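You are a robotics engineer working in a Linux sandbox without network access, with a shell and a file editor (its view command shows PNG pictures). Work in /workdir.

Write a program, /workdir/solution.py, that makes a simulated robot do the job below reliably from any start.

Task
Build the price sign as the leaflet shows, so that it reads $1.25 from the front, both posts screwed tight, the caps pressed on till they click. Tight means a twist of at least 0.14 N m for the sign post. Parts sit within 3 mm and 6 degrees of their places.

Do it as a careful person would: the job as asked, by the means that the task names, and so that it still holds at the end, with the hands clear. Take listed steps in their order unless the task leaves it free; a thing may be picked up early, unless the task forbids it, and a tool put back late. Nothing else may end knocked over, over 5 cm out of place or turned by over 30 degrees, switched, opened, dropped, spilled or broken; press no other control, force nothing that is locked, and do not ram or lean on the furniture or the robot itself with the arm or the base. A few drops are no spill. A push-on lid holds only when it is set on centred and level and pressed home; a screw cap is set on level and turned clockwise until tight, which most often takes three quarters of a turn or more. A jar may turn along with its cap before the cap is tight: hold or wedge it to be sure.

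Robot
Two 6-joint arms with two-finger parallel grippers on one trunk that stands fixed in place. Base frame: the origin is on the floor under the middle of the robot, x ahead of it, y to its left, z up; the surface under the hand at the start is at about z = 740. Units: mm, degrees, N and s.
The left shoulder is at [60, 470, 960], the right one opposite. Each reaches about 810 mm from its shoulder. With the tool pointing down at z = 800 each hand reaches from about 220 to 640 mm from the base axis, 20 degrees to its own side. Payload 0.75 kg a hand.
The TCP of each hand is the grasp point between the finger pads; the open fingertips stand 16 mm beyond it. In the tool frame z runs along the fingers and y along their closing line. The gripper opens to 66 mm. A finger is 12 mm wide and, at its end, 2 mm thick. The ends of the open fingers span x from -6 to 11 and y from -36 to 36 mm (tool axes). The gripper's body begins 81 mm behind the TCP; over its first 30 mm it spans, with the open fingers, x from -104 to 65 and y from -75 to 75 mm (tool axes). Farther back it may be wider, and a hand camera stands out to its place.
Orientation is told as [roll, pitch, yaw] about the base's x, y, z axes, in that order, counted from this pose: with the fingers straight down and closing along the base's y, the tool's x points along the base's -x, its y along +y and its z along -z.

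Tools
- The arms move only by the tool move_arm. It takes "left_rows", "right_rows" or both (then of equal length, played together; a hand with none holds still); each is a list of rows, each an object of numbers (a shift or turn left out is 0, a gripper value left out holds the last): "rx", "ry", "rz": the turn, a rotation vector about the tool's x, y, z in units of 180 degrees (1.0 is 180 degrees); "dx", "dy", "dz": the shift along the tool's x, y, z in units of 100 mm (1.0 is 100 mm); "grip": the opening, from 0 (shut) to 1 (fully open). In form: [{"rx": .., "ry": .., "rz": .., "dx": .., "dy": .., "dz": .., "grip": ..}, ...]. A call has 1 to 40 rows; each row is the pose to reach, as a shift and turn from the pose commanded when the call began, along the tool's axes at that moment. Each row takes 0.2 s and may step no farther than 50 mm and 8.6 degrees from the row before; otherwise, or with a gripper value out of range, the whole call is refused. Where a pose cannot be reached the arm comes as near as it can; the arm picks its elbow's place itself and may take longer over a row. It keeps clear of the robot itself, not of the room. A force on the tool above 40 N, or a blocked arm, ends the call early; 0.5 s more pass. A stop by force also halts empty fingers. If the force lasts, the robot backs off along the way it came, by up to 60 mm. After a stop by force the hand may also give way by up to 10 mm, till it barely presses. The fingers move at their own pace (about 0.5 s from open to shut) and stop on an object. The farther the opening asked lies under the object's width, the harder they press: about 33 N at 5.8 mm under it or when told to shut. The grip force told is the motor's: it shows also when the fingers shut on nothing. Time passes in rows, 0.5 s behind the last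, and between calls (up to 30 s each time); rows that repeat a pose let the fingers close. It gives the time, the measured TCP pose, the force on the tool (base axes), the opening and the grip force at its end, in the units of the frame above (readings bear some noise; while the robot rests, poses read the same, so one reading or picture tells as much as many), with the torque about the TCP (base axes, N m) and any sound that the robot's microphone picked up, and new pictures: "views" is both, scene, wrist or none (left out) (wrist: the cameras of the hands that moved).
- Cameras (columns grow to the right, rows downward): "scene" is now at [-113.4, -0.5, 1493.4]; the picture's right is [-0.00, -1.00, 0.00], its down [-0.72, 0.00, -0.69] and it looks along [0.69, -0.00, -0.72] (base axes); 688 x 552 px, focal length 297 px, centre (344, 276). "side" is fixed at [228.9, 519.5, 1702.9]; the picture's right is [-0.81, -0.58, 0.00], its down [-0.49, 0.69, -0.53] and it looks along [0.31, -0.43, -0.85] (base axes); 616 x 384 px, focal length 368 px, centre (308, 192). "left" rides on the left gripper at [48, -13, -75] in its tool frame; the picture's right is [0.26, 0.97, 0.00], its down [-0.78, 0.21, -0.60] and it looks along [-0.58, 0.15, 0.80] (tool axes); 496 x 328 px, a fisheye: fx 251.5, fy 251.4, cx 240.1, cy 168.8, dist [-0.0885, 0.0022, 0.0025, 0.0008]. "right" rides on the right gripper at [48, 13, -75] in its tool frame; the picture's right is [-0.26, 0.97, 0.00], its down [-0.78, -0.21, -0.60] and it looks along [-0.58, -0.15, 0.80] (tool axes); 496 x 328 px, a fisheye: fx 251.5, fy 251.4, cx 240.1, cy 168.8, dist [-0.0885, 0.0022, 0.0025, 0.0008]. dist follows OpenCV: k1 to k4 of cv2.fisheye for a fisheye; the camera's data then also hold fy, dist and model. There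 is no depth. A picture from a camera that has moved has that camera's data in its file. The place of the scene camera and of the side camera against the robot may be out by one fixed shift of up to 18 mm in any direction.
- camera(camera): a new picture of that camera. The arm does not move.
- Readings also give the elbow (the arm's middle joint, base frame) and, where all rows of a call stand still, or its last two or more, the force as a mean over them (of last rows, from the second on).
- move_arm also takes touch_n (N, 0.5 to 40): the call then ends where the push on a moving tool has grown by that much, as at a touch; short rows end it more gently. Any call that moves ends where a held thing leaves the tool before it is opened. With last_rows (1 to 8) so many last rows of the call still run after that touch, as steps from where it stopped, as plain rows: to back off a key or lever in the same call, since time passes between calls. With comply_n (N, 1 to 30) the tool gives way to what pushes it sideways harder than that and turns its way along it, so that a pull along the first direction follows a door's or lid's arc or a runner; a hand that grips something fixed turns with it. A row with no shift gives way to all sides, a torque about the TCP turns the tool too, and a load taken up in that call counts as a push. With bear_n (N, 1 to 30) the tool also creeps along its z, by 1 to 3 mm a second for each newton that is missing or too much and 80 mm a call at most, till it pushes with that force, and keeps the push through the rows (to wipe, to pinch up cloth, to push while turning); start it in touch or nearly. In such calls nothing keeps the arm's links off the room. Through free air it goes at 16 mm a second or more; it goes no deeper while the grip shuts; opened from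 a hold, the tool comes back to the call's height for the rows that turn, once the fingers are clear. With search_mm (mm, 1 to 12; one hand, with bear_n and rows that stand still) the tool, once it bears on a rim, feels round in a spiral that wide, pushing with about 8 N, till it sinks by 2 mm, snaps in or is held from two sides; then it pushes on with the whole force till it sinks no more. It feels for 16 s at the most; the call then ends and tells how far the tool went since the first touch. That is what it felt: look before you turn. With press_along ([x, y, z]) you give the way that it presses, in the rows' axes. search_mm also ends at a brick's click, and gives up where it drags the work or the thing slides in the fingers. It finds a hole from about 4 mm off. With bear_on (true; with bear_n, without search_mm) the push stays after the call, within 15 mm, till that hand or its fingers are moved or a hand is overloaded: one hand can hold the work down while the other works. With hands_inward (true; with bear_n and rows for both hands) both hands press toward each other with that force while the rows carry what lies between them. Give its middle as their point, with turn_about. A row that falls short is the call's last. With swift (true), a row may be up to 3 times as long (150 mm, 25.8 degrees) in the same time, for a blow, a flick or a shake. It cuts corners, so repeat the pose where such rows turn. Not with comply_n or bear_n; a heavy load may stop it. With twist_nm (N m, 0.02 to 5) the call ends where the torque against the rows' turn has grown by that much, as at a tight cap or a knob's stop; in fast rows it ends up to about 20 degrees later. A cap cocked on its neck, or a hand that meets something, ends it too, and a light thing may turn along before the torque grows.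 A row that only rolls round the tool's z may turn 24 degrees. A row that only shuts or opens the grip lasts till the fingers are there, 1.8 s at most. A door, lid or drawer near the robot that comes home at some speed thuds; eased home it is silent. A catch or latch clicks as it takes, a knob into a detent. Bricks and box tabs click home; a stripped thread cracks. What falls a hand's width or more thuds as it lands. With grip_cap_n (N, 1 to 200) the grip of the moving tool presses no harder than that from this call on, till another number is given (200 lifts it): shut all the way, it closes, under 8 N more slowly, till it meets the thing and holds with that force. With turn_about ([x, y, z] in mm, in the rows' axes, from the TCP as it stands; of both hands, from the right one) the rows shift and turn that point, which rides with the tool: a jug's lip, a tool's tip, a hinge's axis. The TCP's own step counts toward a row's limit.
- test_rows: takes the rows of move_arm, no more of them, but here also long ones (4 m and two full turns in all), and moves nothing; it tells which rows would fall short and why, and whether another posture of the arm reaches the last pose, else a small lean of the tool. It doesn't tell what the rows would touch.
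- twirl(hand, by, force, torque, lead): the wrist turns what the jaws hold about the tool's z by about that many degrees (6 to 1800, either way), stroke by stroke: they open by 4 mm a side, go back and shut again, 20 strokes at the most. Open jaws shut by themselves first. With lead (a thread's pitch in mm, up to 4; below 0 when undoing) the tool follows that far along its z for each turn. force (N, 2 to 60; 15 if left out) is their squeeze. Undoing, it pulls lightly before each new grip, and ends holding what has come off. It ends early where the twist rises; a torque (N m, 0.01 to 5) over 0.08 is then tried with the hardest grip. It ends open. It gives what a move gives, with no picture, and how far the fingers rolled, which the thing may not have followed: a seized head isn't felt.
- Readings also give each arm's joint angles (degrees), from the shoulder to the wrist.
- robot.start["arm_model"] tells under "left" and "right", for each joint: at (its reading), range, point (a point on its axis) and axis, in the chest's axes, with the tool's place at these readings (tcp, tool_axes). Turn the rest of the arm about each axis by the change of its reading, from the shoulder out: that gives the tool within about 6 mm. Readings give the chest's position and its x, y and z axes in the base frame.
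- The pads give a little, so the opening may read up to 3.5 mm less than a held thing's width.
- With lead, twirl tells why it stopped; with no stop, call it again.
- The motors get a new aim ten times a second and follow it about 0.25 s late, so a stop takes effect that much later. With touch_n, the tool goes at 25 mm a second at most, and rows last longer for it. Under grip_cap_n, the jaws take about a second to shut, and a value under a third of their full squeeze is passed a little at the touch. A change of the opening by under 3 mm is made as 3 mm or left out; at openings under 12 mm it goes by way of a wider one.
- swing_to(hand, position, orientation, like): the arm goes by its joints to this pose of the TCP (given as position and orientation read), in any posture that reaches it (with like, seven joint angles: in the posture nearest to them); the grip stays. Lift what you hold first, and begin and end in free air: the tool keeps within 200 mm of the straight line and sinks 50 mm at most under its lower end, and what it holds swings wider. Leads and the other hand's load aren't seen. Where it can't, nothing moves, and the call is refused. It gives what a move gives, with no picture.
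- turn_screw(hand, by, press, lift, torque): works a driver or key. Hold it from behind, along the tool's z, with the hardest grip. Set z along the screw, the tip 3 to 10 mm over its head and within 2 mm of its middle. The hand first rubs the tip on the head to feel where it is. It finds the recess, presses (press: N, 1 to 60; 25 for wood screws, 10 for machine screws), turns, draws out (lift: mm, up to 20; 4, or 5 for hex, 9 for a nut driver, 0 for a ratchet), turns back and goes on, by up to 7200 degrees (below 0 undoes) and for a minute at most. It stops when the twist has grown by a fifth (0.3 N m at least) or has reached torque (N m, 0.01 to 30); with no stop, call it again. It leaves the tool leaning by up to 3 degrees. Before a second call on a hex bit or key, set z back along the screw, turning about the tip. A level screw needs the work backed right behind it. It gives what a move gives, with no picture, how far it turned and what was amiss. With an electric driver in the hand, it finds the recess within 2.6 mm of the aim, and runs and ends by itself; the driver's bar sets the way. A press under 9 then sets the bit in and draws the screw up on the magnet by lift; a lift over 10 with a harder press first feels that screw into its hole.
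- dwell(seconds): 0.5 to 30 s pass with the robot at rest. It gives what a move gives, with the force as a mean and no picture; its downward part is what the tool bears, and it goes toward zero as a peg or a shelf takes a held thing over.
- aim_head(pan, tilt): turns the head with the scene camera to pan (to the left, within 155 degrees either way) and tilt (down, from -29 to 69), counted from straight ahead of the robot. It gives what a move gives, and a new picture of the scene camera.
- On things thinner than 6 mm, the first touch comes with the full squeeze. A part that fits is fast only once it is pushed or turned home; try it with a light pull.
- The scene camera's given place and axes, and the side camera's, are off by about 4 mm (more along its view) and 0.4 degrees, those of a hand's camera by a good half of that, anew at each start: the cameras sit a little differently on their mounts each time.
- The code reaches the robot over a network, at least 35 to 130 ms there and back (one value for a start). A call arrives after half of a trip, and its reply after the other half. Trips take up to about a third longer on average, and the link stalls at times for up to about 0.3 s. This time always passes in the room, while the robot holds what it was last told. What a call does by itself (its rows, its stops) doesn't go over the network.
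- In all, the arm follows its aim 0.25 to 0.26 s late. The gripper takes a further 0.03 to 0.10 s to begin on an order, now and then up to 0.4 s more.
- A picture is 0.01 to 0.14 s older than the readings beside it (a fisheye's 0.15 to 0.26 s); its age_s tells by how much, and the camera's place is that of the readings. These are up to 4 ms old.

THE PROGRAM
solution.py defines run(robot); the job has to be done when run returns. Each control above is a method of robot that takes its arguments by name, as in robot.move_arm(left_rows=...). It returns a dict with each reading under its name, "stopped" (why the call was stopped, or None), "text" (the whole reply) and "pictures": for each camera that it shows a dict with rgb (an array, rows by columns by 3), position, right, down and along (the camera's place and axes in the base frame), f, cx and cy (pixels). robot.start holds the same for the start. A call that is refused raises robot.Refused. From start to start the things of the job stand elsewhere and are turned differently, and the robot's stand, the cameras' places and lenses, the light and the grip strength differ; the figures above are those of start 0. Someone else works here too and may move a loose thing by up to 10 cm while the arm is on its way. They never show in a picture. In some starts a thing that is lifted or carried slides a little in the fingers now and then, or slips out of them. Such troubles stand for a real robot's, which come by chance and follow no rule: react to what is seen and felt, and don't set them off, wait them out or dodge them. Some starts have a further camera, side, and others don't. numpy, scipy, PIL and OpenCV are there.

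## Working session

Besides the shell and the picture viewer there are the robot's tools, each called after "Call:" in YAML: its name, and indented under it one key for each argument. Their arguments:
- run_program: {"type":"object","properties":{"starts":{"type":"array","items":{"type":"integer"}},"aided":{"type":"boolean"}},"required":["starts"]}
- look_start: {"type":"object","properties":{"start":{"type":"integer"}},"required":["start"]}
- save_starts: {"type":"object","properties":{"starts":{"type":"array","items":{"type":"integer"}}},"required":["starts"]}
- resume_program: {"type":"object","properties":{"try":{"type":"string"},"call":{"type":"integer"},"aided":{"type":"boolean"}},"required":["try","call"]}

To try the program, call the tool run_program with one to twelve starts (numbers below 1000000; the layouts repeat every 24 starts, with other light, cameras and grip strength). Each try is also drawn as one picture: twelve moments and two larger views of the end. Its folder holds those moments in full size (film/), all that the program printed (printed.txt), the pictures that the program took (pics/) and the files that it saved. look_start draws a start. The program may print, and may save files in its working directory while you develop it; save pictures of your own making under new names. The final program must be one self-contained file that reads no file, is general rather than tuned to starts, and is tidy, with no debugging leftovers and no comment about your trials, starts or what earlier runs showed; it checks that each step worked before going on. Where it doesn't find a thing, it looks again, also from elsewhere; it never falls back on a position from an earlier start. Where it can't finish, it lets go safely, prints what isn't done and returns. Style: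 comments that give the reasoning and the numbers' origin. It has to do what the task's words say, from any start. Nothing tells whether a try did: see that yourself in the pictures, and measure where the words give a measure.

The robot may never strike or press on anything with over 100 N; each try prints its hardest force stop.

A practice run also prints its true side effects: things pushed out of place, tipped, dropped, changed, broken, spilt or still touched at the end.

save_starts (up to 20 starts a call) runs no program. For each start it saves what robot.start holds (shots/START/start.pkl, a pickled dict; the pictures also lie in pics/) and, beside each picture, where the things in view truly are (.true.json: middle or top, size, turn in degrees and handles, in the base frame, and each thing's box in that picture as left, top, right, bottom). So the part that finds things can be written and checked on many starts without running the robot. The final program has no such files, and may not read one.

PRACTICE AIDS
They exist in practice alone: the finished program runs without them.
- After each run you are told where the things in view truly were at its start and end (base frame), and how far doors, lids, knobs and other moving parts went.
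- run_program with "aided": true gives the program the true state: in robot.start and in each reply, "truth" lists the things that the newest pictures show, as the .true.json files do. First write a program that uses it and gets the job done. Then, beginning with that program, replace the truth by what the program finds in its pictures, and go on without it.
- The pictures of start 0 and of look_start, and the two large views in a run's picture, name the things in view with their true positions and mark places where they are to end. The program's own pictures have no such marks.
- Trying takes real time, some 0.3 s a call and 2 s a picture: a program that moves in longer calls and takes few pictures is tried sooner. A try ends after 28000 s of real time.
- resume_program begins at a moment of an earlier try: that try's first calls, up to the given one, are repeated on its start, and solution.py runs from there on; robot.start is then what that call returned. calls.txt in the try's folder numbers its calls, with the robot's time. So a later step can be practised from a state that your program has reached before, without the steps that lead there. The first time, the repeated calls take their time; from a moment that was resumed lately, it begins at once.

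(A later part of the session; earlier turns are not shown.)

```bash
cd /workdir && cat src/l_fitting.py src/g_arm.py
```

```text
# ---------------------------------------------------------------------------
# Fitting a held part into its seat, watched by both hands' cameras.
# ---------------------------------------------------------------------------

class Seat:
    """A part's place on the thing that carries it. It begins to enter so many mm above that place,
    with the points of its underside that lie at these x."""

    def __init__(self, parent, point, entry, ends=(0.0,)):
        self.parent, self.place, self.entry, self.ends = parent, pose(point), entry, ends

    def pose(self, height=0.0):
        return self.parent.pose @ self.place @ pose(UP * height)

    def miss(self, part):
        return gap(self.pose(), part.pose)

    def heights(self, part):
        return carry(inverse(self.pose()) @ part.pose, [(x, 0, 0) for x in self.ends])[:, 2]

    def spin_like(self, place):
        self.place = self.place @ pose(R=rot_z(30 * round(yaw_of(inverse(self.pose()) @ place) / 30)))


# Where a watching hand has the thing that it watches, in its tool's frame: ahead of the open fingers.
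WATCHED_AT = ((25, 0, 80), (15, 0, 115), (0, 0, 160), (-25, 0, 75))
# The aims (x, y, yaw) of one try after the other. The holes have 0.7 mm of play, and the pictures may be as far out.
DITHER = ((0, 0, 0), (0, 0, 0), (0.6, 0, 0), (-0.6, 0, 0), (0, 0.6, 0), (0, -0.6, 0), (0, 0, 0.3), (0, 0, -0.3),
          (1.2, 0, 0), (-1.2, 0, 0))

HOVER = 7.0  # mm over a rim from which a part is lined up; a move by all joints may miss by half of that
# How unwillingly each joint is used to trim, in mm of miss that a degree is worth; the forearm's roll has much play.
RELUCTANCE = np.array([0.3, 0.0, 100.0, 1.2, 0.2, 0.1])


class Fitting(Siting):
    def watch(self, worker, tools, point):
        """Stations the free hand where its camera sees a point across the working hand's line of sight."""
        arm = self.other(worker)
        postures = [q for q in (worker.aim(T, 1) for T in tools) if q is not None]
        busy = [solid for q in postures for solid in worker.solids(q, FULL_OPENING)]
        sight = unit((point - (tools[0] @ worker.camera.place)[:3, 3]) * (1, 1, 0))
        screens = busy + [(body.shape, body.pose) for body in self.bodies if body is not worker.held]
        stations = [arm.q] + [arm.aim(pose(point, tool_axes(yaw, pitch)) @ pose(np.negative(at)), 1)
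                              for yaw in range(0, 360, 15) for pitch in (20, 35, 50, 62) for at in WATCHED_AT]

        def worth(q):
            camera = arm.pose_at(q) @ arm.camera.place
            ray = point - camera[:3, 3]
            if unit(ray) @ camera[:3, 2] < 0.8:
                return 0.0
            # It should look down a little, to see the rims of holes; staying put saves a move.
            return ((0.15 + abs(np.cross(sight, unit(ray * (1, 1, 0)))[2])) * ramp(-unit(ray)[2], -0.2, 0.4) / length(ray)
                    * (1.3 if q is arm.q else 1))

        obstacles = self.obstacles(arm, other_arm=False)
        for q in sorted((q for q in stations if reserve(q) > 3), key=worth, reverse=True)[:160]:
            eye = (arm.pose_at(q) @ arm.camera.place)[:3, 3]
            near = point + 16 * unit(eye - point)
            if (self.room(arm, q, obstacles, 25) < 25 or clearance(arm.solids(q), busy, 30) < 30
                    or any(shape.hides(carry(inverse(T), eye), carry(inverse(T), [near]), 2)[0] for shape, T in screens)):
                continue
            if q is arm.q:
                return
            path = self.route(arm, q, True)
            if path:
                if self.follow(arm, path, 200, FULL_OPENING):
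                    raise Stuck("the %s arm was stopped on its way" % arm.hand)
                return
        self.make_room(worker, postures)

    def bring(self, arm, seat, watched=(0, 0, 0), lean=pose()):
        """Carries the held part to just above its seat; watched is the point of it that the other hand looks at."""
        def goal(height):
            return self.tool_for(arm, seat.pose(seat.entry) @ lean @ pose(UP * height))

        obstacles, postures = self.obstacles(arm, other_arm=False), {h: arm.aim(goal(h)) for h in (22, 40, 60, 78)}
        clear = [h for h, q in postures.items() if q is not None and self.room(arm, q, obstacles, 16) >= 16]
        height = self.approach(arm, goal, clear[:1] + [22, 14])
        self.watch(arm, [goal(10), goal(-min(seat.entry, 15) * (lean[2, 2] > 0.99))], carry(seat.pose(seat.entry), watched))
        self.check_seat(arm, seat)
        if height > 22:  # it has to pass close by its neighbours
            self.steer(arm, goal(height - 4), 2.0, 1.5)
        self.slide(arm, goal(HOVER), 50)
        if length(gap(arm.pose, goal(HOVER))[:3]) > 12:
            raise Stuck("the %s ran into something" % arm.held.kind)

    def check_seat(self, arm, seat, jolted=True):
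        self.check_hold(arm, self.other(arm), jolted=jolted)
        if seat.parent.missing:
            raise Stuck("the %s is not where it was" % seat.parent.kind)

    def fine_turns(self, arm, move, lever):
        """The joints' turns that move the held part by so much in its own axes, and the mm by which each of them
        shifts its ends, which lie lever mm from its middle. The elbow rests, as its friction is coarse."""
        weights = np.array([1, 1, 1, 0.1, 0.1, np.radians(lever)])
        J = weights[:, None] * (transfer(arm.held.place) @ jacobian(arm.hand, arm.q))
        by = np.linalg.solve(J.T @ J + np.diag(RELUCTANCE ** 2), J.T @ (weights * move))
        return by, np.abs(by) * length(J[[0, 1, 5]].T)

    def line_up(self, arm, seat, goal):
        """Trims the arm until the shoulder alone would lower the held part onto goal. Gives how far off it was."""
        offs = []
        for _ in range(5):
            by, shifts = self.fine_turns(arm, gap(arm.held.pose, goal), max(*seat.ends, 8))
            shifts[1] = 0.0
            offs.append(length(shifts))
            if offs[-1] < 0.25:
                break
            self.creep(arm, by * (shifts > 0.1))
        return offs[0]

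    def lower(self, arm, seat, height):
        """Brings the held part to a height over its seat by the shoulder alone, whose arc is close to upright."""
        rate = ((seat.pose()[:3, 2] @ arm.held.pose[:3, :3]) @ (transfer(arm.held.place) @ jacobian(arm.hand, arm.q))[:3, 1])
        self.creep(arm, np.eye(6)[1] * (height - seat.heights(arm.held).mean()) / rate)

    def enter(self, arm, seat, rim, depth, lean=pose(), shove=0.0):
        """Lowers the held part past the rim that is so high above its place, to so many mm below that; halfway
        it may be shoved along x. The arm is so soft that a miss presses with a few newtons only."""
        part = arm.held
        for aside in DITHER:
            def goal():
                return seat.pose(rim) @ standing(*aside, z=0) @ lean

            for looks in range(4):
                self.check_seat(arm, seat, jolted=looks == 0)
                near = looks > 0 or self.steer(arm, self.tool_for(arm, shifted(goal(), HOVER * UP)), 4.0, 1.2)
                # The gears' play does not show in the readings, so a large trim needs another look.
                if self.line_up(arm, seat, goal()) < 0.7 and near:
                    break
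            self.lower(arm, seat, rim + 2.5)
            self.line_up(arm, seat, goal())
            self.lower(arm, seat, rim - depth / 2)
            if shove:
                by, shifts = self.fine_turns(arm, np.eye(6)[0] * shove, 8)
                self.creep(arm, by * (shifts > 1))
            self.lower(arm, seat, rim - depth)
            self.check_seat(arm, seat)
            if seat.heights(part).max() < rim - 0.45 * depth:
                return
            for _ in range(2):
                self.lower(arm, seat, rim + HOVER)
        raise Stuck("the %s does not go in" % part.kind)

    def leave(self, arm, seat, opening, back):
        part = arm.held
        self.relax(arm)
        self.let_go(arm, opening)
        self.rest_in(part, seat)
        self.back_off(arm, back)

    def rest_in(self, part, seat):
        """The part has been let go in its seat, where it may have stuck on the way down."""
        self.belief.put(part, seat.parent, seat.place, sigmas((0.6, 0.6, 3.0), (1.5, 1.5, 0 if part.kind in ROUND else 1.0)))
        self.belief.loosen(self.base, on_table(self.base, 0.3, 0.15))

    def is_home(self, part, seat):
        """Looks whether a part sits well within the 3 mm and 6 degrees that are allowed."""
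        self.confirm(part, *self.arms.values())
        miss = seat.miss(part)
        return length(miss[:3]) < 2.2 and seat.heights(part).max() < 2.0 and length(miss[3:5]) < 4.5

    def press(self, arm, force):
        """Pushes straight down where the hand is, harder and harder. Tells whether something clicked."""
        clicks = self.clicks
        for newtons in np.arange(6, force + 1, 5):
            stopped = self.follow(arm, [arm.q], 50, push=-newtons * UP, free=False) or self.play(arm, [arm.command] * 2)
            if stopped or self.clicks > clicks:
                break
        self.relax(arm)
        return self.clicks > clicks

    def press_on(self, part, x, force):
        """Presses on a part's top with the fingertips; on a dome they stand apart, so as not to slide off."""
        top, gape = part.shape.high[2], 8 * (part.kind == "cap")
        pokes = [Grip((x, 0, top), yaw, pitch, FINGERTIP, 0, gape, pitch / 15) for yaw in COMPASS for pitch in (0, 15, 30)]
        options = [(self.ease_of_taking(arm, part, part.pose, poke), arm, poke) for arm in self.arms.values() for poke in pokes]
        options = [(ease - poke.cost, arm, poke) for ease, arm, poke in options if ease is not None]
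        if not options:
            raise Stuck("no hand can press on the %s" % part.kind)
        _, arm, poke = max(options, key=lambda option: option[0])

        def goal(back):
            return part.pose @ poke.place @ pose((0, 0, -back))

        self.approach(arm, goal, (35, 20), 30)
        self.confirm(part, arm)
        self.slide(arm, goal(5), 50, gape)
        self.steer(arm, goal(3), 1.0, 1.0, 3)
        self.slide(arm, goal(-1), 25, free=False)
        clicked = self.press(arm, force)
        self.belief.loosen(part, np.diag(sigmas((0.3, 0.3, 3.0), (1.0, 1.0, 0.0)) ** 2))
        self.back_off(arm, 35)
        self.grip(arm, FULL_OPENING)
        return clicked

    def settle(self, part, seat):
        """Makes sure that a part has gone all the way down, pressing on its higher end if it has not."""
        for force in (6, 12):
            if self.is_home(part, seat):
                return
            self.press_on(part, 0.7 * seat.ends[seat.heights(part).argmax()], force)
        if not self.is_home(part, seat):
            raise Stuck("the %s does not sit in its place" % part.kind)


# ---------------------------------------------------------------------------
# The arms: where they truly are, and how to bring them somewhere.
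# ---------------------------------------------------------------------------

# How far an arm is off its readings, from fitting pictures in many postures: joint offsets, their
# change with the angle (sine, cosine), the gears' play, the arm's foot, and the tool's seat.
PLAY = np.array([0.04, 0.04, 0.04, 0.22, 0.08, 0.26])
ARM_SIGMAS = np.r_[0.7, 0.7, 0.8, 1.5, 1.4, 1.6, np.full(12, 0.2), PLAY, sigmas(4.5, 0.2), sigmas(0.5, 0.2)]
# A moving joint trails its command by this many degrees (friction).
FRICTION = np.array([0.13, 0.80, 0.40, 0.10, 0.20, 0.16])
# Degrees that each joint gives for a N m, from pulling at a heavy thing.
SOFTNESS = np.array([0.8, 0.25, 0.27, 2.0, 1.3, 6.0])
# The joints' ranges, less a reserve; the elbow and the wrist are kept off their straight postures.
LOWEST = np.array([-150.0, -95.0, 26.0, -168.0, 18.0, -168.0])
HIGHEST = np.array([150.0, 67.0, 168.0, 168.0, 120.0, 168.0])


class Stuck(Exception):
    """A step did not work; the caller looks again and retries."""


def sag(hand, q):
    """What the command must differ from q to bear the arm's weight; fitted to moves in free air."""
    J = jacobian(hand, q)
    down = -forward(hand, q)[2, :3]
    levers = down @ (J[:3] + np.radians(np.cross(J[3:].T, -110 * UP)).T) * 57.3  # of the hand's middle, mm
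    return np.array([0, -0.004, -0.0015, -0.012, -0.007, 0]) * levers + (0, 0.77, 0, 0, 0, 0)


def give(hand, q, force):
    """What the command must differ from q for the tool to push with a force (base axes)."""
    return SOFTNESS * ((force @ forward(hand, q)[:3, :3]) @ jacobian(hand, q)[:3]) * 0.0573


class Arm:
    def __init__(self, hand):
        self.hand = hand
        self.errors = np.zeros(len(ARM_SIGMAS))
        self.q = self.command = self.opening = self.slots = self.camera = None
        self.lags = np.array([-FRICTION, FRICTION])  # the command's lead going down and up, learnt as it moves
        self.held = self.hold = None  # the part in the fingers and the grip on it

    def friction(self):
        return (self.lags[1] - self.lags[0]) / 2

    def leading(self, q, lead=0.0):
        """The command that holds a posture with so many degrees of friction or strain taken up."""
        return forward(self.hand, q + sag(self.hand, q) + self.lags.mean(0) + lead)

    def bent(self, q):
        e, a = self.errors, np.radians(q)
        return q + e[:6] + e[6:12] * np.sin(a) + e[12:18] * np.cos(a) + e[18:24]

    def pose_at(self, q):
        foot = pose(SHOULDER[self.hand])
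        return (foot @ nudge(self.errors[24:30]) @ inverse(foot) @ forward(self.hand, self.bent(q))
                @ nudge(self.errors[30:]))

    def refresh(self):
        self.pose = self.pose_at(self.q)

    def slope(self, size):
        J, a = jacobian(self.hand, self.bent(self.q)), np.radians(self.q)
        rows = np.zeros((6, size))
        rows[:, self.slots] = np.c_[J, J * np.sin(a), J * np.cos(a), J,
                                    transfer(shifted(self.pose, -SHOULDER[self.hand])), np.eye(6)]
        return rows

    def correct(self, step):
        self.errors = self.errors + step
        self.refresh()

    def aim(self, T, rounds=2):
        """The joint readings at which the tool is truly at T, or None if that is out of reach."""
        read = T
        for _ in range(rounds):
            q = joints(self.hand, read)
            if q is None:
                return None
            read = read @ inverse(self.pose_at(q)) @ T
        return joints(self.hand, read)

    def solids(self, q=None, opening=None, tool=None):
        q = self.q if q is None else q
        upper, fore, _ = links(self.hand, q)
        tool, opening = self.pose_at(q) if tool is None else tool, self.opening if opening is None else opening
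        return hand_solids(self.hand, tool, opening) + [(FOREARM_SOLID, fore), (UPPER_ARM_SOLID, upper)]


def reserve(q):
    """Degrees left to the nearest joint limit; below 0 if the posture is not to be used."""
    return -1.0 if q is None else float(np.minimum(q - LOWEST, HIGHEST - q).min())


def row_of(start, T):
    return dict(zip(("dx", "dy", "dz", "rx", "ry", "rz"), (gap(start, T) / sigmas(100.0, 180.0)).tolist()))


class Rig:
    """The robot's controls, with the arms' state kept up to date."""

    def __init__(self, robot):
        self.robot, self.belief, self.clicks = robot, Belief(), 0
        self.arms = {hand: Arm(hand) for hand in HANDS}
        self.left, self.right = self.arms.values()
        for arm in self.arms.values():
            self.belief.add(arm, ARM_SIGMAS)
            arm.camera = self.belief.add(Body("camera", MOUNT[arm.hand], arm), sigmas((1.6, 1.3, 2.8), 0.25))
        self.read(robot.start)

    def other(self, arm):
        return self.arms[OTHER[arm.hand]]

    def read(self, reply):
        self.reply = reply
        heard = [line for line in reply.get("text", "").split("\n") if line.startswith("heard")]
        self.clicks += any("snap" in line or "click" in line for line in heard)
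        for arm in self.arms.values():
            q = joints(arm.hand, read_pose(reply, arm.hand))
            told = np.delete(reply[arm.hand + "_joint angles"], 2)
            if q is None or np.abs(q - told).max() > 3:
                q = told
            if arm.q is not None:
                # A joint that has moved may have crossed its play.
                kept = np.exp(-np.maximum(np.abs(q - arm.q) - 0.1, 0) / 1.0)
                slots = slice(arm.slots.start + 18, arm.slots.start + 24)
                self.belief.rewrite(slots, np.eye(len(self.belief.spread))[slots] * kept[:, None],
                                    PLAY * np.sqrt(1 - kept ** 2))
                arm.errors[18:24] *= kept
                # What the model of the errors leaves out grows with the way that the joints go.
                index = arm.slots.start + np.arange(6)
                self.belief.spread[index, index] += 0.012 ** 2 * np.minimum(np.abs(q - arm.q), 60)
            arm.q, arm.opening = q, reply[arm.hand + "_grip_width"]
            arm.refresh()
        return reply

    def call(self, name, **arguments):
        return self.read(getattr(self.robot, name)(**arguments))

    def swing(self, arm, q):
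        """A move by the joints through free air; after it the commanded pose is known."""
        arm.command = T = arm.leading(q)
        self.call("swing_to", hand=arm.hand, position=T[:3, 3].tolist(), like=np.insert(q, 2, 0).tolist(),
                  orientation=Rotation.from_matrix(T[:3, :3] @ DOWN).as_euler("xyz", degrees=True).tolist())

    def play(self, arm, commands, opening=None, **options):
        """Sends commanded poses as rows. Gives why the call stopped, or None."""
        for first in range(0, len(commands), 40):
            part = commands[first:first + 40]
            rows = [row_of(arm.command, T) for T in part]
            if opening is not None:
                rows[0]["grip"] = float(np.clip(opening / FULL_OPENING, 0, 1))
            reply = self.call("move_arm", **{arm.hand + "_rows": rows}, **options)
            arm.command = part[-1]
            if reply["stopped"]:
                self.anchor(arm)
                return reply["stopped"]
        return None

    def anchor(self, arm):
        """After a stop the commanded pose is only roughly the measured one; a swing on the spot fixes it."""
        measured = read_pose(self.reply, arm.hand)
        try:
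            self.swing(arm, arm.q)
        except self.robot.Refused:
            arm.command = measured

    def follow(self, arm, path, speed, opening=None, push=None, free=True, **options):
        """Goes along joint postures at about speed mm/s, easing in and out. The command leads each joint
        by its sag and by its friction in the direction it moves, so that the arm arrives where asked.
        push is a force that the tool is to exert on the way; only free moves teach about the friction."""
        hand, path = arm.hand, np.array([arm.q, *path])
        poses = [forward(hand, q) for q in path]
        steps = np.array([gap(A, B) for A, B in zip(poses, poses[1:])])
        # In rows of 0.2 s; a degree counts as 5 mm, which keeps the turns within the rows' limit.
        rows = np.r_[0, np.cumsum(np.maximum(length(steps[:, :3]), 5 * length(steps[:, 3:])) + 1e-6)] / (0.2 * speed)
        count = int(np.ceil(rows[-1] + min(rows[-1], 2.0)))
        ease = np.minimum(np.arange(count) + 1, np.arange(count, 0, -1)).clip(max=3)
        way = np.array([np.interp(np.cumsum(ease) / ease.sum() * rows[-1], rows, column) for column in path.T]).T
        stops = [(arm.q, np.zeros(6))]
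        for q in way:
            at, heading = stops[-1]
            # Starting a joint scatters it by 0.12 degrees, so for less it is left alone.
            moves = (np.abs(q - at) > 0.12) | (np.sign(q - at) * heading > 0)
            stops.append((np.where(moves, q, at), np.where(moves, np.sign(q - at), heading)))
        headings = np.array([heading for _, heading in stops])
        # Most of the friction is taken up before a joint sets out, since a long row is aimed less exactly.
        waiting, commands = 0.7 * headings[np.abs(headings).argmax(0), range(6)], []
        for at, heading in stops:
            strain = np.zeros(6) if push is None else give(hand, at, push)
            lead = np.where(heading != 0, heading, waiting + (waiting == 0) * np.clip(strain / FRICTION, -1, 1))
            commands.append(arm.leading(at, lead * arm.friction() + strain))
        stopped = self.play(arm, in_steps(arm.command, commands), opening, **options)
        miss = (at - arm.q) * np.abs(heading)
        if free and not stopped and np.abs(miss).max() < 2.0:
            # Half of a miss is the scatter of single moves; a quarter holds for the other direction too.
            arm.lags = arm.lags + miss * np.where([heading < 0, heading > 0], 0.5, 0.25)
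            friction = np.clip(arm.friction(), 0.5 * FRICTION, 2 * FRICTION)
            arm.lags = np.clip(arm.lags.mean(0), -2.5, 2.5) + np.outer((-1, 1), friction)
        return stopped

    def creep(self, arm, by):
        """Turns some joints by a little. The others are commanded to the middle of their friction, where they
        keep quite still. A lead that has not yet moved a joint is kept, so that the next call adds to it."""
        way, commanded = np.sign(by), joints(arm.hand, arm.command)
        built = 0.0 if commanded is None else commanded - arm.q - sag(arm.hand, arm.q) - arm.lags.mean(0)
        lead = way * np.clip(way * built, 0.75 * arm.friction(), arm.friction() + 0.12)
        return self.play(arm, in_steps(arm.command, [arm.leading(arm.q, lead), arm.leading(arm.q + by, lead)], 4.0))

    def line(self, arm, goal, start=None, step=12.0):
        """Postures along the straight way to a true tool pose, or None if one is out of reach."""
        start = arm.pose if start is None else start
        way = gap(start, goal)
        count = int(max(length(way[:3]), 3 * length(way[3:])) / step) + 1
        path = [arm.aim(between(start, goal, (i + 1) / count)) for i in range(count)]
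        return None if any(reserve(q) < -6 or q is None for q in path) else path

    def slide(self, arm, goal, speed=60.0, opening=None, **options):
        path = self.line(arm, goal)
        if path is None:
            raise Stuck("a straight move is out of reach")
        return self.follow(arm, path, speed, opening, **options)

    def relax(self, arm):
        """Takes the strain off the arm, so that it does not spring when it lets go."""
        self.play(arm, in_steps(arm.command, [arm.leading(arm.q)]))

    def grip(self, arm, opening, **options):
        return self.play(arm, [arm.command] * 2, opening, **options)


def in_steps(start, commands, longest=48.0):
    """The same commands, with rows put in between where a step would be too long for one."""
    rows = []
    for T in commands:
        way = gap(start, T)
        count = int(max(length(way[:3]) / longest, length(way[3:]) / 8.3)) + 1
        rows += [between(start, T, (i + 1) / count) for i in range(count)]
        start = T
    return rows
```

```bash
cd /workdir && cat src/j_handling.py src/f_belief.py
```

```text
# ---------------------------------------------------------------------------
# Handling: choosing a grip that serves at both ends of a move, taking, and setting down.
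# ---------------------------------------------------------------------------

PAD_MIDDLE, FINGERTIP = 3.0, 17.0  # x of the pads' middle and z of their ends, in the tool's frame
COMPASS = range(0, 360, 30)


class Grip:
    """The tool's pose in a part's frame: point lies between the pads, depth mm from the TCP toward the tips."""

    def __init__(self, point, yaw, pitch, depth, width, gape, cost, lean=0.0):
        self.point, self.yaw, self.pitch, self.width, self.cost = np.array(point, float), yaw, pitch, width, cost
        self.opening = width + gape
        self.place = pose(point, tool_axes(yaw, pitch)) @ pose((-PAD_MIDDLE, 0, -depth))
        # Leaning is for the approach alone; the shutting fingers set the part square again.
        self.approach = pose(point, tool_axes(yaw, pitch) @ rot_x(lean)) @ pose((-PAD_MIDDLE, 0, -depth))


def rail_grips():
    """Near its ends the hand may also lean about the rail, which reaches some 40 mm farther."""
    return [Grip((x, 0, 11 + abs(lean) / 4.5), yaw, pitch, depth, 21, 20 - abs(lean) / 3,
                 abs(x) / 30 + abs(pitch) / 25 + (pitch < 0) + depth / 3 + abs(lean) / 4, lean)
            for x in (0, -20, 20, -50, 50, -80, 80) for yaw in (0, 180)
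            for pitch in (0, 15, 30, 45, 58, -15, -30, -45) for depth in (9, 12)
            for lean in ((0, -7, 7, -13, 13) if abs(x) == 80 and depth == 9 else (0,))]


def tile_grips(width):
    """By the edges from the front: only a tool that points forward reaches the rack's back row."""
    return [Grip((0, 0, 66), 90, pitch, 10.5, width, 11, abs(pitch - 44) / 6) for pitch in (32, 38, 44, 50, 56)]


def card_grips(height, xs, pitches):
    """By the faces. The stand is at the end of the arm's reach, but a leaning hand pries at the card in its slot."""
    return [Grip((x, 0, height), yaw, pitch, 8, 4, 18, abs(x) / 30 + abs(pitch) / 30 + abs(lean), lean)
            for x in xs for yaw in (0, 180) for pitch in pitches for lean in (0, -2, 2, -3.5, 3.5, -5, 5, -7, 7)]


GRIPS = {
    # Upright, the post's axis is the wrist's, so that a roll of the wrist screws it in.
    "post": [Grip((2, 0, 93) @ rot_z(-yaw) * (-1, -1, 1), yaw, 0, 0, 12.6, 26, 0) for yaw in COMPASS]
    + [Grip((0, 0, 78), yaw, pitch, 4, 12.6, 26, 1 + abs(pitch) / 30 + (pitch < 0))
       for yaw in COMPASS for pitch in (25, 45, 60, 75, -45, -60, -75)],
    "cap": [Grip((0, 0, 7), yaw, pitch, depth, 20, 20, pitch / 15 + depth / 3)
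            for yaw in COMPASS for pitch in (0, 15, 30, 45) for depth in (12, 14)],
    "tile rail": rail_grips(),
    "grooved rail": rail_grips(),
    "tile": tile_grips(36),
    "point tile": tile_grips(20),
    "header card": card_grips(71, (0, -25, 25), range(-45, 46, 15)),
    "foot card": card_grips(43, (0,), (0,)),
}


class Errand:
    """Where a part is to go: poses that are equally good, the height of the straight way down to them,
    the hands that may bring it, and the grips that suit."""

    def __init__(self, places, rise, hands=HANDS, suits=lambda grip: True, play=8.0):
        self.places, self.rise, self.hands, self.suits, self.play = places, rise, hands, suits, play


def spun(kind, place):
    """The poses in which a part looks the same."""
    turns = COMPASS if kind in ROUND else (0, 180) if kind.endswith("rail") else (0,)
    return [place @ pose(R=rot_z(angle)) for angle in turns]


def stand_off(shape, grip):
    """How far back along its fingers the tool must be to have them 20 mm clear of the part."""
    points = carry(inverse(grip.place), shape.skin)
    return FINGERTIP + 20 - min(points[np.abs(points[:, 0]) < 25, 2].min(), 0)


def state_of(place):
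    return np.array([*place[:2, 3], yaw_of(place)])


def footprint(body):
    """Points of a thing's outline on the table."""
    return carry(body.pose, body.shape.skin)[:, :2]


class Handling(Finding):
    def ease(self, arm, tools, obstacles, opening):
        """How comfortable these tool poses are (larger is better), or None if one is not possible."""
        postures = []
        for T in tools:
            postures.append(arm.aim(T, 1))
            if reserve(postures[-1]) < 0 or np.abs(postures[-1] - postures[0]).max() > 70:
                return None
        room = 16.0
        for q, T in zip(postures, tools):
            solids = arm.solids(q, opening, T)
            if above_table(solids[:2]) < 1.2 or above_table(solids[2:]) < 10:
                return None
            # The fingers' place is known best, so they may come closest.
            room = min(room, clearance(solids[2:], obstacles, room + 4) - 4, clearance(solids[:2], obstacles, room))
            if room < 1.0:
                return None
        return room / 5 + min(20, *map(reserve, postures)) / 6

    def ease_of_taking(self, arm, part, place, grip):
        tool = place @ grip.approach
        tools = [tool, tool @ pose((0, 0, -stand_off(part.shape, grip))), shifted(tool, 25 * UP)]
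        return self.ease(arm, tools, self.obstacles(arm, [part], other_arm=False), grip.opening)

    def easiest_place(self, arm, part, grip, errand):
        obstacles, best = self.obstacles(arm, [part], other_arm=False), (None, None)
        for place in errand.places:
            tool = place @ grip.place
            tools = [tool, shifted(tool, errand.rise * UP), tool @ pose((0, 0, -stand_off(part.shape, grip) + 15))]
            ease = self.ease(arm, tools, obstacles, grip.width + errand.play)
            if ease is not None:
                # Of equally easy poses the one that leaves the wrist near the middle of its range.
                ease -= abs(joints(arm.hand, tool @ pose((0, 0, -3)))[5]) / 200 if part.kind in ROUND else 0
                best = max(best, (ease, place), key=lambda pair: -99 if pair[0] is None else pair[0])
        return best

    def takings(self, part, place, errand, most):
        """The best few (score, arm, grip) with which the part can be taken from a place."""
        found = []
        for grip in sorted(filter(errand.suits, GRIPS[part.kind]), key=lambda grip: grip.cost):
            if len(found) >= most and grip.cost > 6.6 - sorted(score for score, _, _ in found)[-most]:
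                break  # no ease can make up for this cost
            for hand in errand.hands:
                ease = self.ease_of_taking(self.arms[hand], part, place, grip)
                if ease is not None:
                    roll = joints(hand, place @ grip.approach @ pose((0, 0, -6)))
                    found.append((ease - grip.cost - (0 if roll is None else abs(roll[5]) / 150), self.arms[hand], grip))
        return sorted(found, key=lambda item: -item[0])

    def choose(self, part, errand, takings, tries=4):
        """The (arm, grip, place) that is best over both ends, or None."""
        found = []
        for score, arm, grip in takings:
            ease, place = self.easiest_place(arm, part, grip, errand)
            if ease is not None:
                found.append((score + ease, arm, grip, place))
                if len(found) >= tries:
                    break
        return max(found, key=lambda item: item[0])[1:] if found else None

    def spots(self, part, keep_clear, toward):
        """Free places on the table, those nearest to a point first."""
        others = [footprint(body) for body in self.bodies if body is not part and body.parent is None]
        taken = cKDTree(np.vstack(others + [keep_clear]))
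        yaws = (0,) if part.kind in ROUND else range(-90, 90, 15)
        grid = itertools.product(range(240, 580, 20), range(-360, 620, 20), yaws)
        outline, berth = part.shape.skin[part.shape.skin[:, 2] == 0][::3], 55 if part.kind in ROUND else 28
        for x, y, yaw in sorted(grid, key=lambda spot: length(spot[:2] - np.array(toward))):
            points = carry(standing(x, y, yaw), outline)[:, :2]
            if points[:, 0].min() > 215 and points[:, 1].min() > -400 and taken.query(points)[0].min() > berth:
                yield standing(x, y, yaw)

    def relocate(self, part, keep_clear, toward, then=None):
        """Sets a part down near a point, if possible where it can be taken for the errand that follows."""
        takings, fallback = self.ways_to_take(part, Errand([], 0), 12)[:30], None
        for spot in itertools.islice(self.spots(part, keep_clear, toward), 150):
            step = self.choose(part, Errand(spun(part.kind, spot), 30, play=20), takings, 2)
            fallback = fallback or step
            if step and (then is None or self.choose(part, then, self.takings(part, spot, then, 2), 1)):
                break
        else:
            step = fallback
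        if step is None:
            raise Stuck("the %s cannot be moved from where it is" % part.kind)
        arm, grip, place = step
        self.take(arm, part, grip)
        self.set_down(arm, grip, place)

    def ways_to_take(self, part, errand, most):
        if part.missing:
            raise Stuck("the %s is not found" % part.kind)
        if isinstance(part.parent, Arm):
            arm = part.parent
            return [(0.0, arm, arm.hold)] if arm.hand in errand.hands and errand.suits(arm.hold) else []
        return self.takings(part, part.pose, errand, most)

    def plan(self, part, errand):
        return self.choose(part, errand, self.ways_to_take(part, errand, 4))

    def fetch(self, part, errand, keep_clear, toward):
        """Takes a part in a grip that suits the errand, if need be after setting it down within reach."""
        for _ in range(3):
            step = self.plan(part, errand)
            if step:
                self.take(step[0], part, step[1])
                return step
            if part.kind not in LOOKS:
                break  # tiles and cards do not stand by themselves
            self.relocate(part, keep_clear, toward, errand)
        raise Stuck("no grip on the %s suits" % part.kind)

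    def steer(self, arm, goal, shift, angle, tries=2):
        """Small moves until the tool is within so many mm and degrees of a pose. Tells whether it was so at once."""
        for done in range(tries):
            miss = gap(arm.pose, goal)
            if length(miss[:3]) < shift and length(miss[3:]) < angle:
                return done == 0
            self.slide(arm, goal, 40)
        return False

    def confirm(self, part, *arms):
        if self.look(*arms).get(part, 0.0) < SEEN:
            # The next look is to search more widely.
            self.belief.loosen(part, self.slack(part))
            part.checked = False
            raise Stuck("the %s is not where it was" % part.kind)

    def approach(self, arm, goal, distances, opening=None):
        """Travels to the first of these distances from which goal(distance) can be reached, and gives it."""
        for distance in distances:
            if reserve(arm.aim(goal(distance))) > -3 and arm.aim(goal(distance)) is not None:
                break
        self.travel(arm, goal(distance), opening, distance)
        return distance

    def close_in(self, arm, part, grip):
        """Brings the open fingers round a part, looking twice on the way."""
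        away = stand_off(part.shape, grip)

        def goal(back=0.0):
            return part.pose @ grip.approach @ pose((0, 0, -back))

        self.approach(arm, goal, (away + 15, away, away - 10), FULL_OPENING)
        self.confirm(part, arm)
        self.slide(arm, goal(away - 12), 70, grip.opening)
        self.confirm(part, arm)
        self.steer(arm, goal(away - 12), 2.0, 2.0)
        if self.slide(arm, goal(), 50):
            raise Stuck("the fingers ran into something at the %s" % part.kind)
        self.steer(arm, goal(), 1.2, 1.2)

    def clasp(self, arm, grip, what):
        self.grip(arm, 0)
        if not grip.width - 3.5 < arm.opening < grip.width + 2:
            shut = arm.opening
            self.grip(arm, grip.opening)
            raise Stuck("the fingers shut to %.1f mm on the %s" % (shut, what))

    def take(self, arm, part, grip):
        if arm.held is not part:
            self.close_in(arm, part, grip)
            self.clasp(arm, grip, part.kind)
            self.belief.attach(part, arm)
            arm.held, arm.hold = part, grip
            self.square_up(arm, grip)
            self.lift(arm)
        self.check_hold(arm)

    def lift(self, arm):
        """Lifts the held part straight up, till it is clear of what it stood in or hung on."""
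        part, obstacles = arm.held, self.obstacles(arm, other_arm=False)
        height = next((h for h in range(25, 140, 10) if clearance([(part.shape, shifted(part.pose, h * UP))], obstacles, 4) >= 4), 25)
        for share in (1.0, 0.75, 0.55):
            path = self.line(arm, shifted(arm.pose, share * height * UP))
            if path:
                return self.follow(arm, path, 50, free=False)

    def square_up(self, arm, grip):
        """The pads have centred the part and turned its faces to theirs."""
        part = arm.held
        seat = part.place @ grip.place
        ideal = pose((seat[0, 3], 0, seat[2, 3]), rot_y(turn_of(seat[:3, :3])[1])) @ inverse(grip.place)
        self.belief.put(part, arm, ideal, np.zeros(6))
        self.belief.loosen(part, spread_about(grip.place, sigmas((1.2, 0.4, 1.2), (0.7, 2.0, 0.7))))

    def holds(self, arm):
        return arm.held is not None and arm.opening > max(arm.hold.width - 4, 0.8)

    def check_hold(self, arm, *eyes, jolted=True):
        if not self.holds(arm):
            raise Stuck("the %s has slipped out" % arm.held.kind)
        self.belief.loosen(arm.held, self.slack(arm.held) / (9 if jolted else 60))
        self.confirm(arm.held, arm, *eyes)

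    def tool_for(self, arm, place):
        """The tool's pose that brings the held part to a place."""
        return place @ inverse(arm.held.place)

    def let_go(self, arm, opening):
        part, arm.held = arm.held, None
        self.grip(arm, opening)
        self.belief.attach(part, None, sigmas(1.0, 1.0))

    def back_off(self, arm, by):
        for share in (1.0, 0.7, 0.4):
            path = self.line(arm, arm.pose @ pose((0, 0, -by * share)))
            if path:
                return self.follow(arm, path, 80)

    def set_down(self, arm, grip, place):
        part = arm.held
        self.travel(arm, self.tool_for(arm, shifted(place, 25 * UP)))
        self.check_hold(arm)
        self.slide(arm, self.tool_for(arm, shifted(place, 5 * UP)), 50)
        self.slide(arm, self.tool_for(arm, shifted(place, -1.5 * UP)), 25, free=False)
        self.let_go(arm, grip.opening)
        self.lay(part, standing(*state_of(part.pose)), 3.5, 1.5)
        self.back_off(arm, stand_off(part.shape, grip))
        self.confirm(part, arm)


# ---------------------------------------------------------------------------
# The belief: one Kalman filter over the arms' errors, the cameras' mounts and all parts' places.
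# Every picture corrects them together, so a held part is known well against its target even
# though the arm itself is millimetres and degrees from where it reads.
# ---------------------------------------------------------------------------

def transfer(T):
    """The matrix that turns a small shift and turn of a frame into that of a frame at T in it."""
    R, arm = T[:3, :3].T, np.radians(np.cross(np.eye(3), T[:3, 3]).T)
    return np.block([[R, R @ arm], [np.zeros((3, 3)), R]])


def sigmas(shift, angle):
    return np.r_[np.broadcast_to(shift, 3), np.broadcast_to(angle, 3)]


def spread_about(frame, sigma):
    """The covariance, in a body's axes, of shifts and turns of so many mm and degrees about a frame in it."""
    A = transfer(inverse(frame))
    return A @ np.diag(np.square(sigma)) @ A.T


# A fit of a body to a picture: the share of its outline that lies on edges, how many pixels were searched,
# how far it moved for that, and its covariances against the camera.
Match = collections.namedtuple("Match", "share outline reach moved prior after slack")


class Body:
    """A rigid thing whose place counts from its parent: another body, an arm, or the room (None)."""

    def __init__(self, kind, place, parent=None):
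        self.kind, self.place, self.parent = kind, place, parent
        self.shape = SHAPES.get(kind)
        self.slots = self.play = None  # play: the mm and degrees by which it can move once it is fitted
        self.lost = self.checked = False

    @property
    def pose(self):
        return self.place if self.parent is None else self.parent.pose @ self.place

    @property
    def missing(self):
        return self.lost or isinstance(self.parent, Body) and self.parent.missing

    def slope(self, size):
        """How its pose, in its own axes, changes with the filter's state."""
        J = np.zeros((6, size)) if self.parent is None else transfer(self.place) @ self.parent.slope(size)
        J[:, self.slots] += np.eye(6)
        return J

    def correct(self, step):
        self.place = self.place @ nudge(step)

    def rides_on(self, other):
        return self is other or self.parent is other or isinstance(self.parent, Body) and self.parent.rides_on(other)


class Belief:
    def __init__(self):
        self.frames = []
        self.spread = np.zeros((0, 0))

    def add(self, frame, sigma):
        n = len(self.spread)
        frame.slots = slice(n, n + len(sigma))
        self.spread = np.pad(self.spread, (0, len(sigma)))
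        self.spread[frame.slots, frame.slots] = np.diag(np.square(sigma))
        self.frames.append(frame)
        return frame

    def slope(self, body, base=None):
        """How the body's pose against base changes with the state."""
        J = body.slope(len(self.spread))
        if base is not None:
            J = J - transfer(inverse(base.pose) @ body.pose) @ base.slope(len(self.spread))
        return J

    def doubt(self, body, base=None):
        J = self.slope(body, base)
        return J @ self.spread @ J.T

    def correct(self, step):
        for frame in self.frames:
            frame.correct(step[frame.slots])

    def rewrite(self, slots, rows, sigma):
        """The states in slots become rows @ state, with fresh noise."""
        F = np.eye(len(self.spread))
        F[slots] = rows
        self.spread = F @ self.spread @ F.T
        self.spread[slots, slots] += np.diag(np.square(sigma))

    def loosen(self, body, spread):
        self.spread[body.slots, body.slots] += spread

    def attach(self, body, parent, sigma=np.zeros(6)):
        """Hands the body to another parent where it is."""
        rows = self.slope(body, parent)
        body.place, body.parent = body.pose if parent is None else inverse(parent.pose) @ body.pose, parent
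        body.play = None
        self.rewrite(body.slots, rows, sigma)

    def put(self, body, parent, place, sigma):
        """Forgets where the body was: it is at place on parent."""
        body.place, body.parent, body.lost, body.play = place, parent, False, None
        self.rewrite(body.slots, 0.0, sigma)

    def pin(self, body, place, play):
        """The body is fitted to its parent, so it helps to place the cameras and cannot drift off."""
        self.put(body, body.parent, place, play)
        body.play = play

    def match(self, view, camera, body, hiders, slack=0.0, shape=None):
        """Fits a body's edges to a picture, allowing for the further covariance slack.
        Gives None if too little of it is in view."""
        shape, back = shape or body.shape, inverse(camera.pose)
        place = start = back @ body.pose
        hiders = [(solid, back @ where) for solid, where in hiders]
        outline = Outline(view, shape, place, hiders)
        fewest = 9 if body.kind == "cap" else 14
        if len(outline.pixels) < fewest:
            return None
        # The shapes are good to about 0.1 mm, which no number of pictures improves.
        prior = self.doubt(body, camera) + slack + np.diag(sigmas(0.1, 0.08) ** 2)
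        wander = np.sqrt(np.sum(outline.slope @ prior * outline.slope, 1))
        widest = int(np.clip(3 * np.percentile(wander, 90) + 2, 4, 60))
        for reach in [widest] * (1 + (widest > 16)) + [10] * (widest > 10) + [4, 3]:
            moved = gap(start, place)
            outline = Outline(view, shape, place, hiders).search(reach)
            if len(outline.pixels) < fewest - 3:
                return None
            data = outline.slope, outline.offsets, outline.weights
            first = best_start(*data, -moved, prior, EDGE_NOISE) if reach > 4 else np.zeros(6)
            step, after, _ = settle(*data, -moved, prior, first, (2, 1.4, 1, 0.8, 0.8), EDGE_NOISE)
            place = place @ nudge(step)
        outline, moved = Outline(view, shape, place, hiders).search(3), gap(start, place)
        believable = moved @ np.linalg.solve(prior, moved) < 7 ** 2
        return Match(outline.found() * believable, outline, widest, moved, prior, after, slack)

    def accept(self, match, camera, body):
        self.loosen(body, match.slack)
        gain = self.spread @ self.slope(body, camera).T @ np.linalg.inv(match.prior)
        self.spread -= gain @ (match.prior - match.after) @ gain.T
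        self.spread = (self.spread + self.spread.T) / 2
        self.correct(gain @ match.moved)
```

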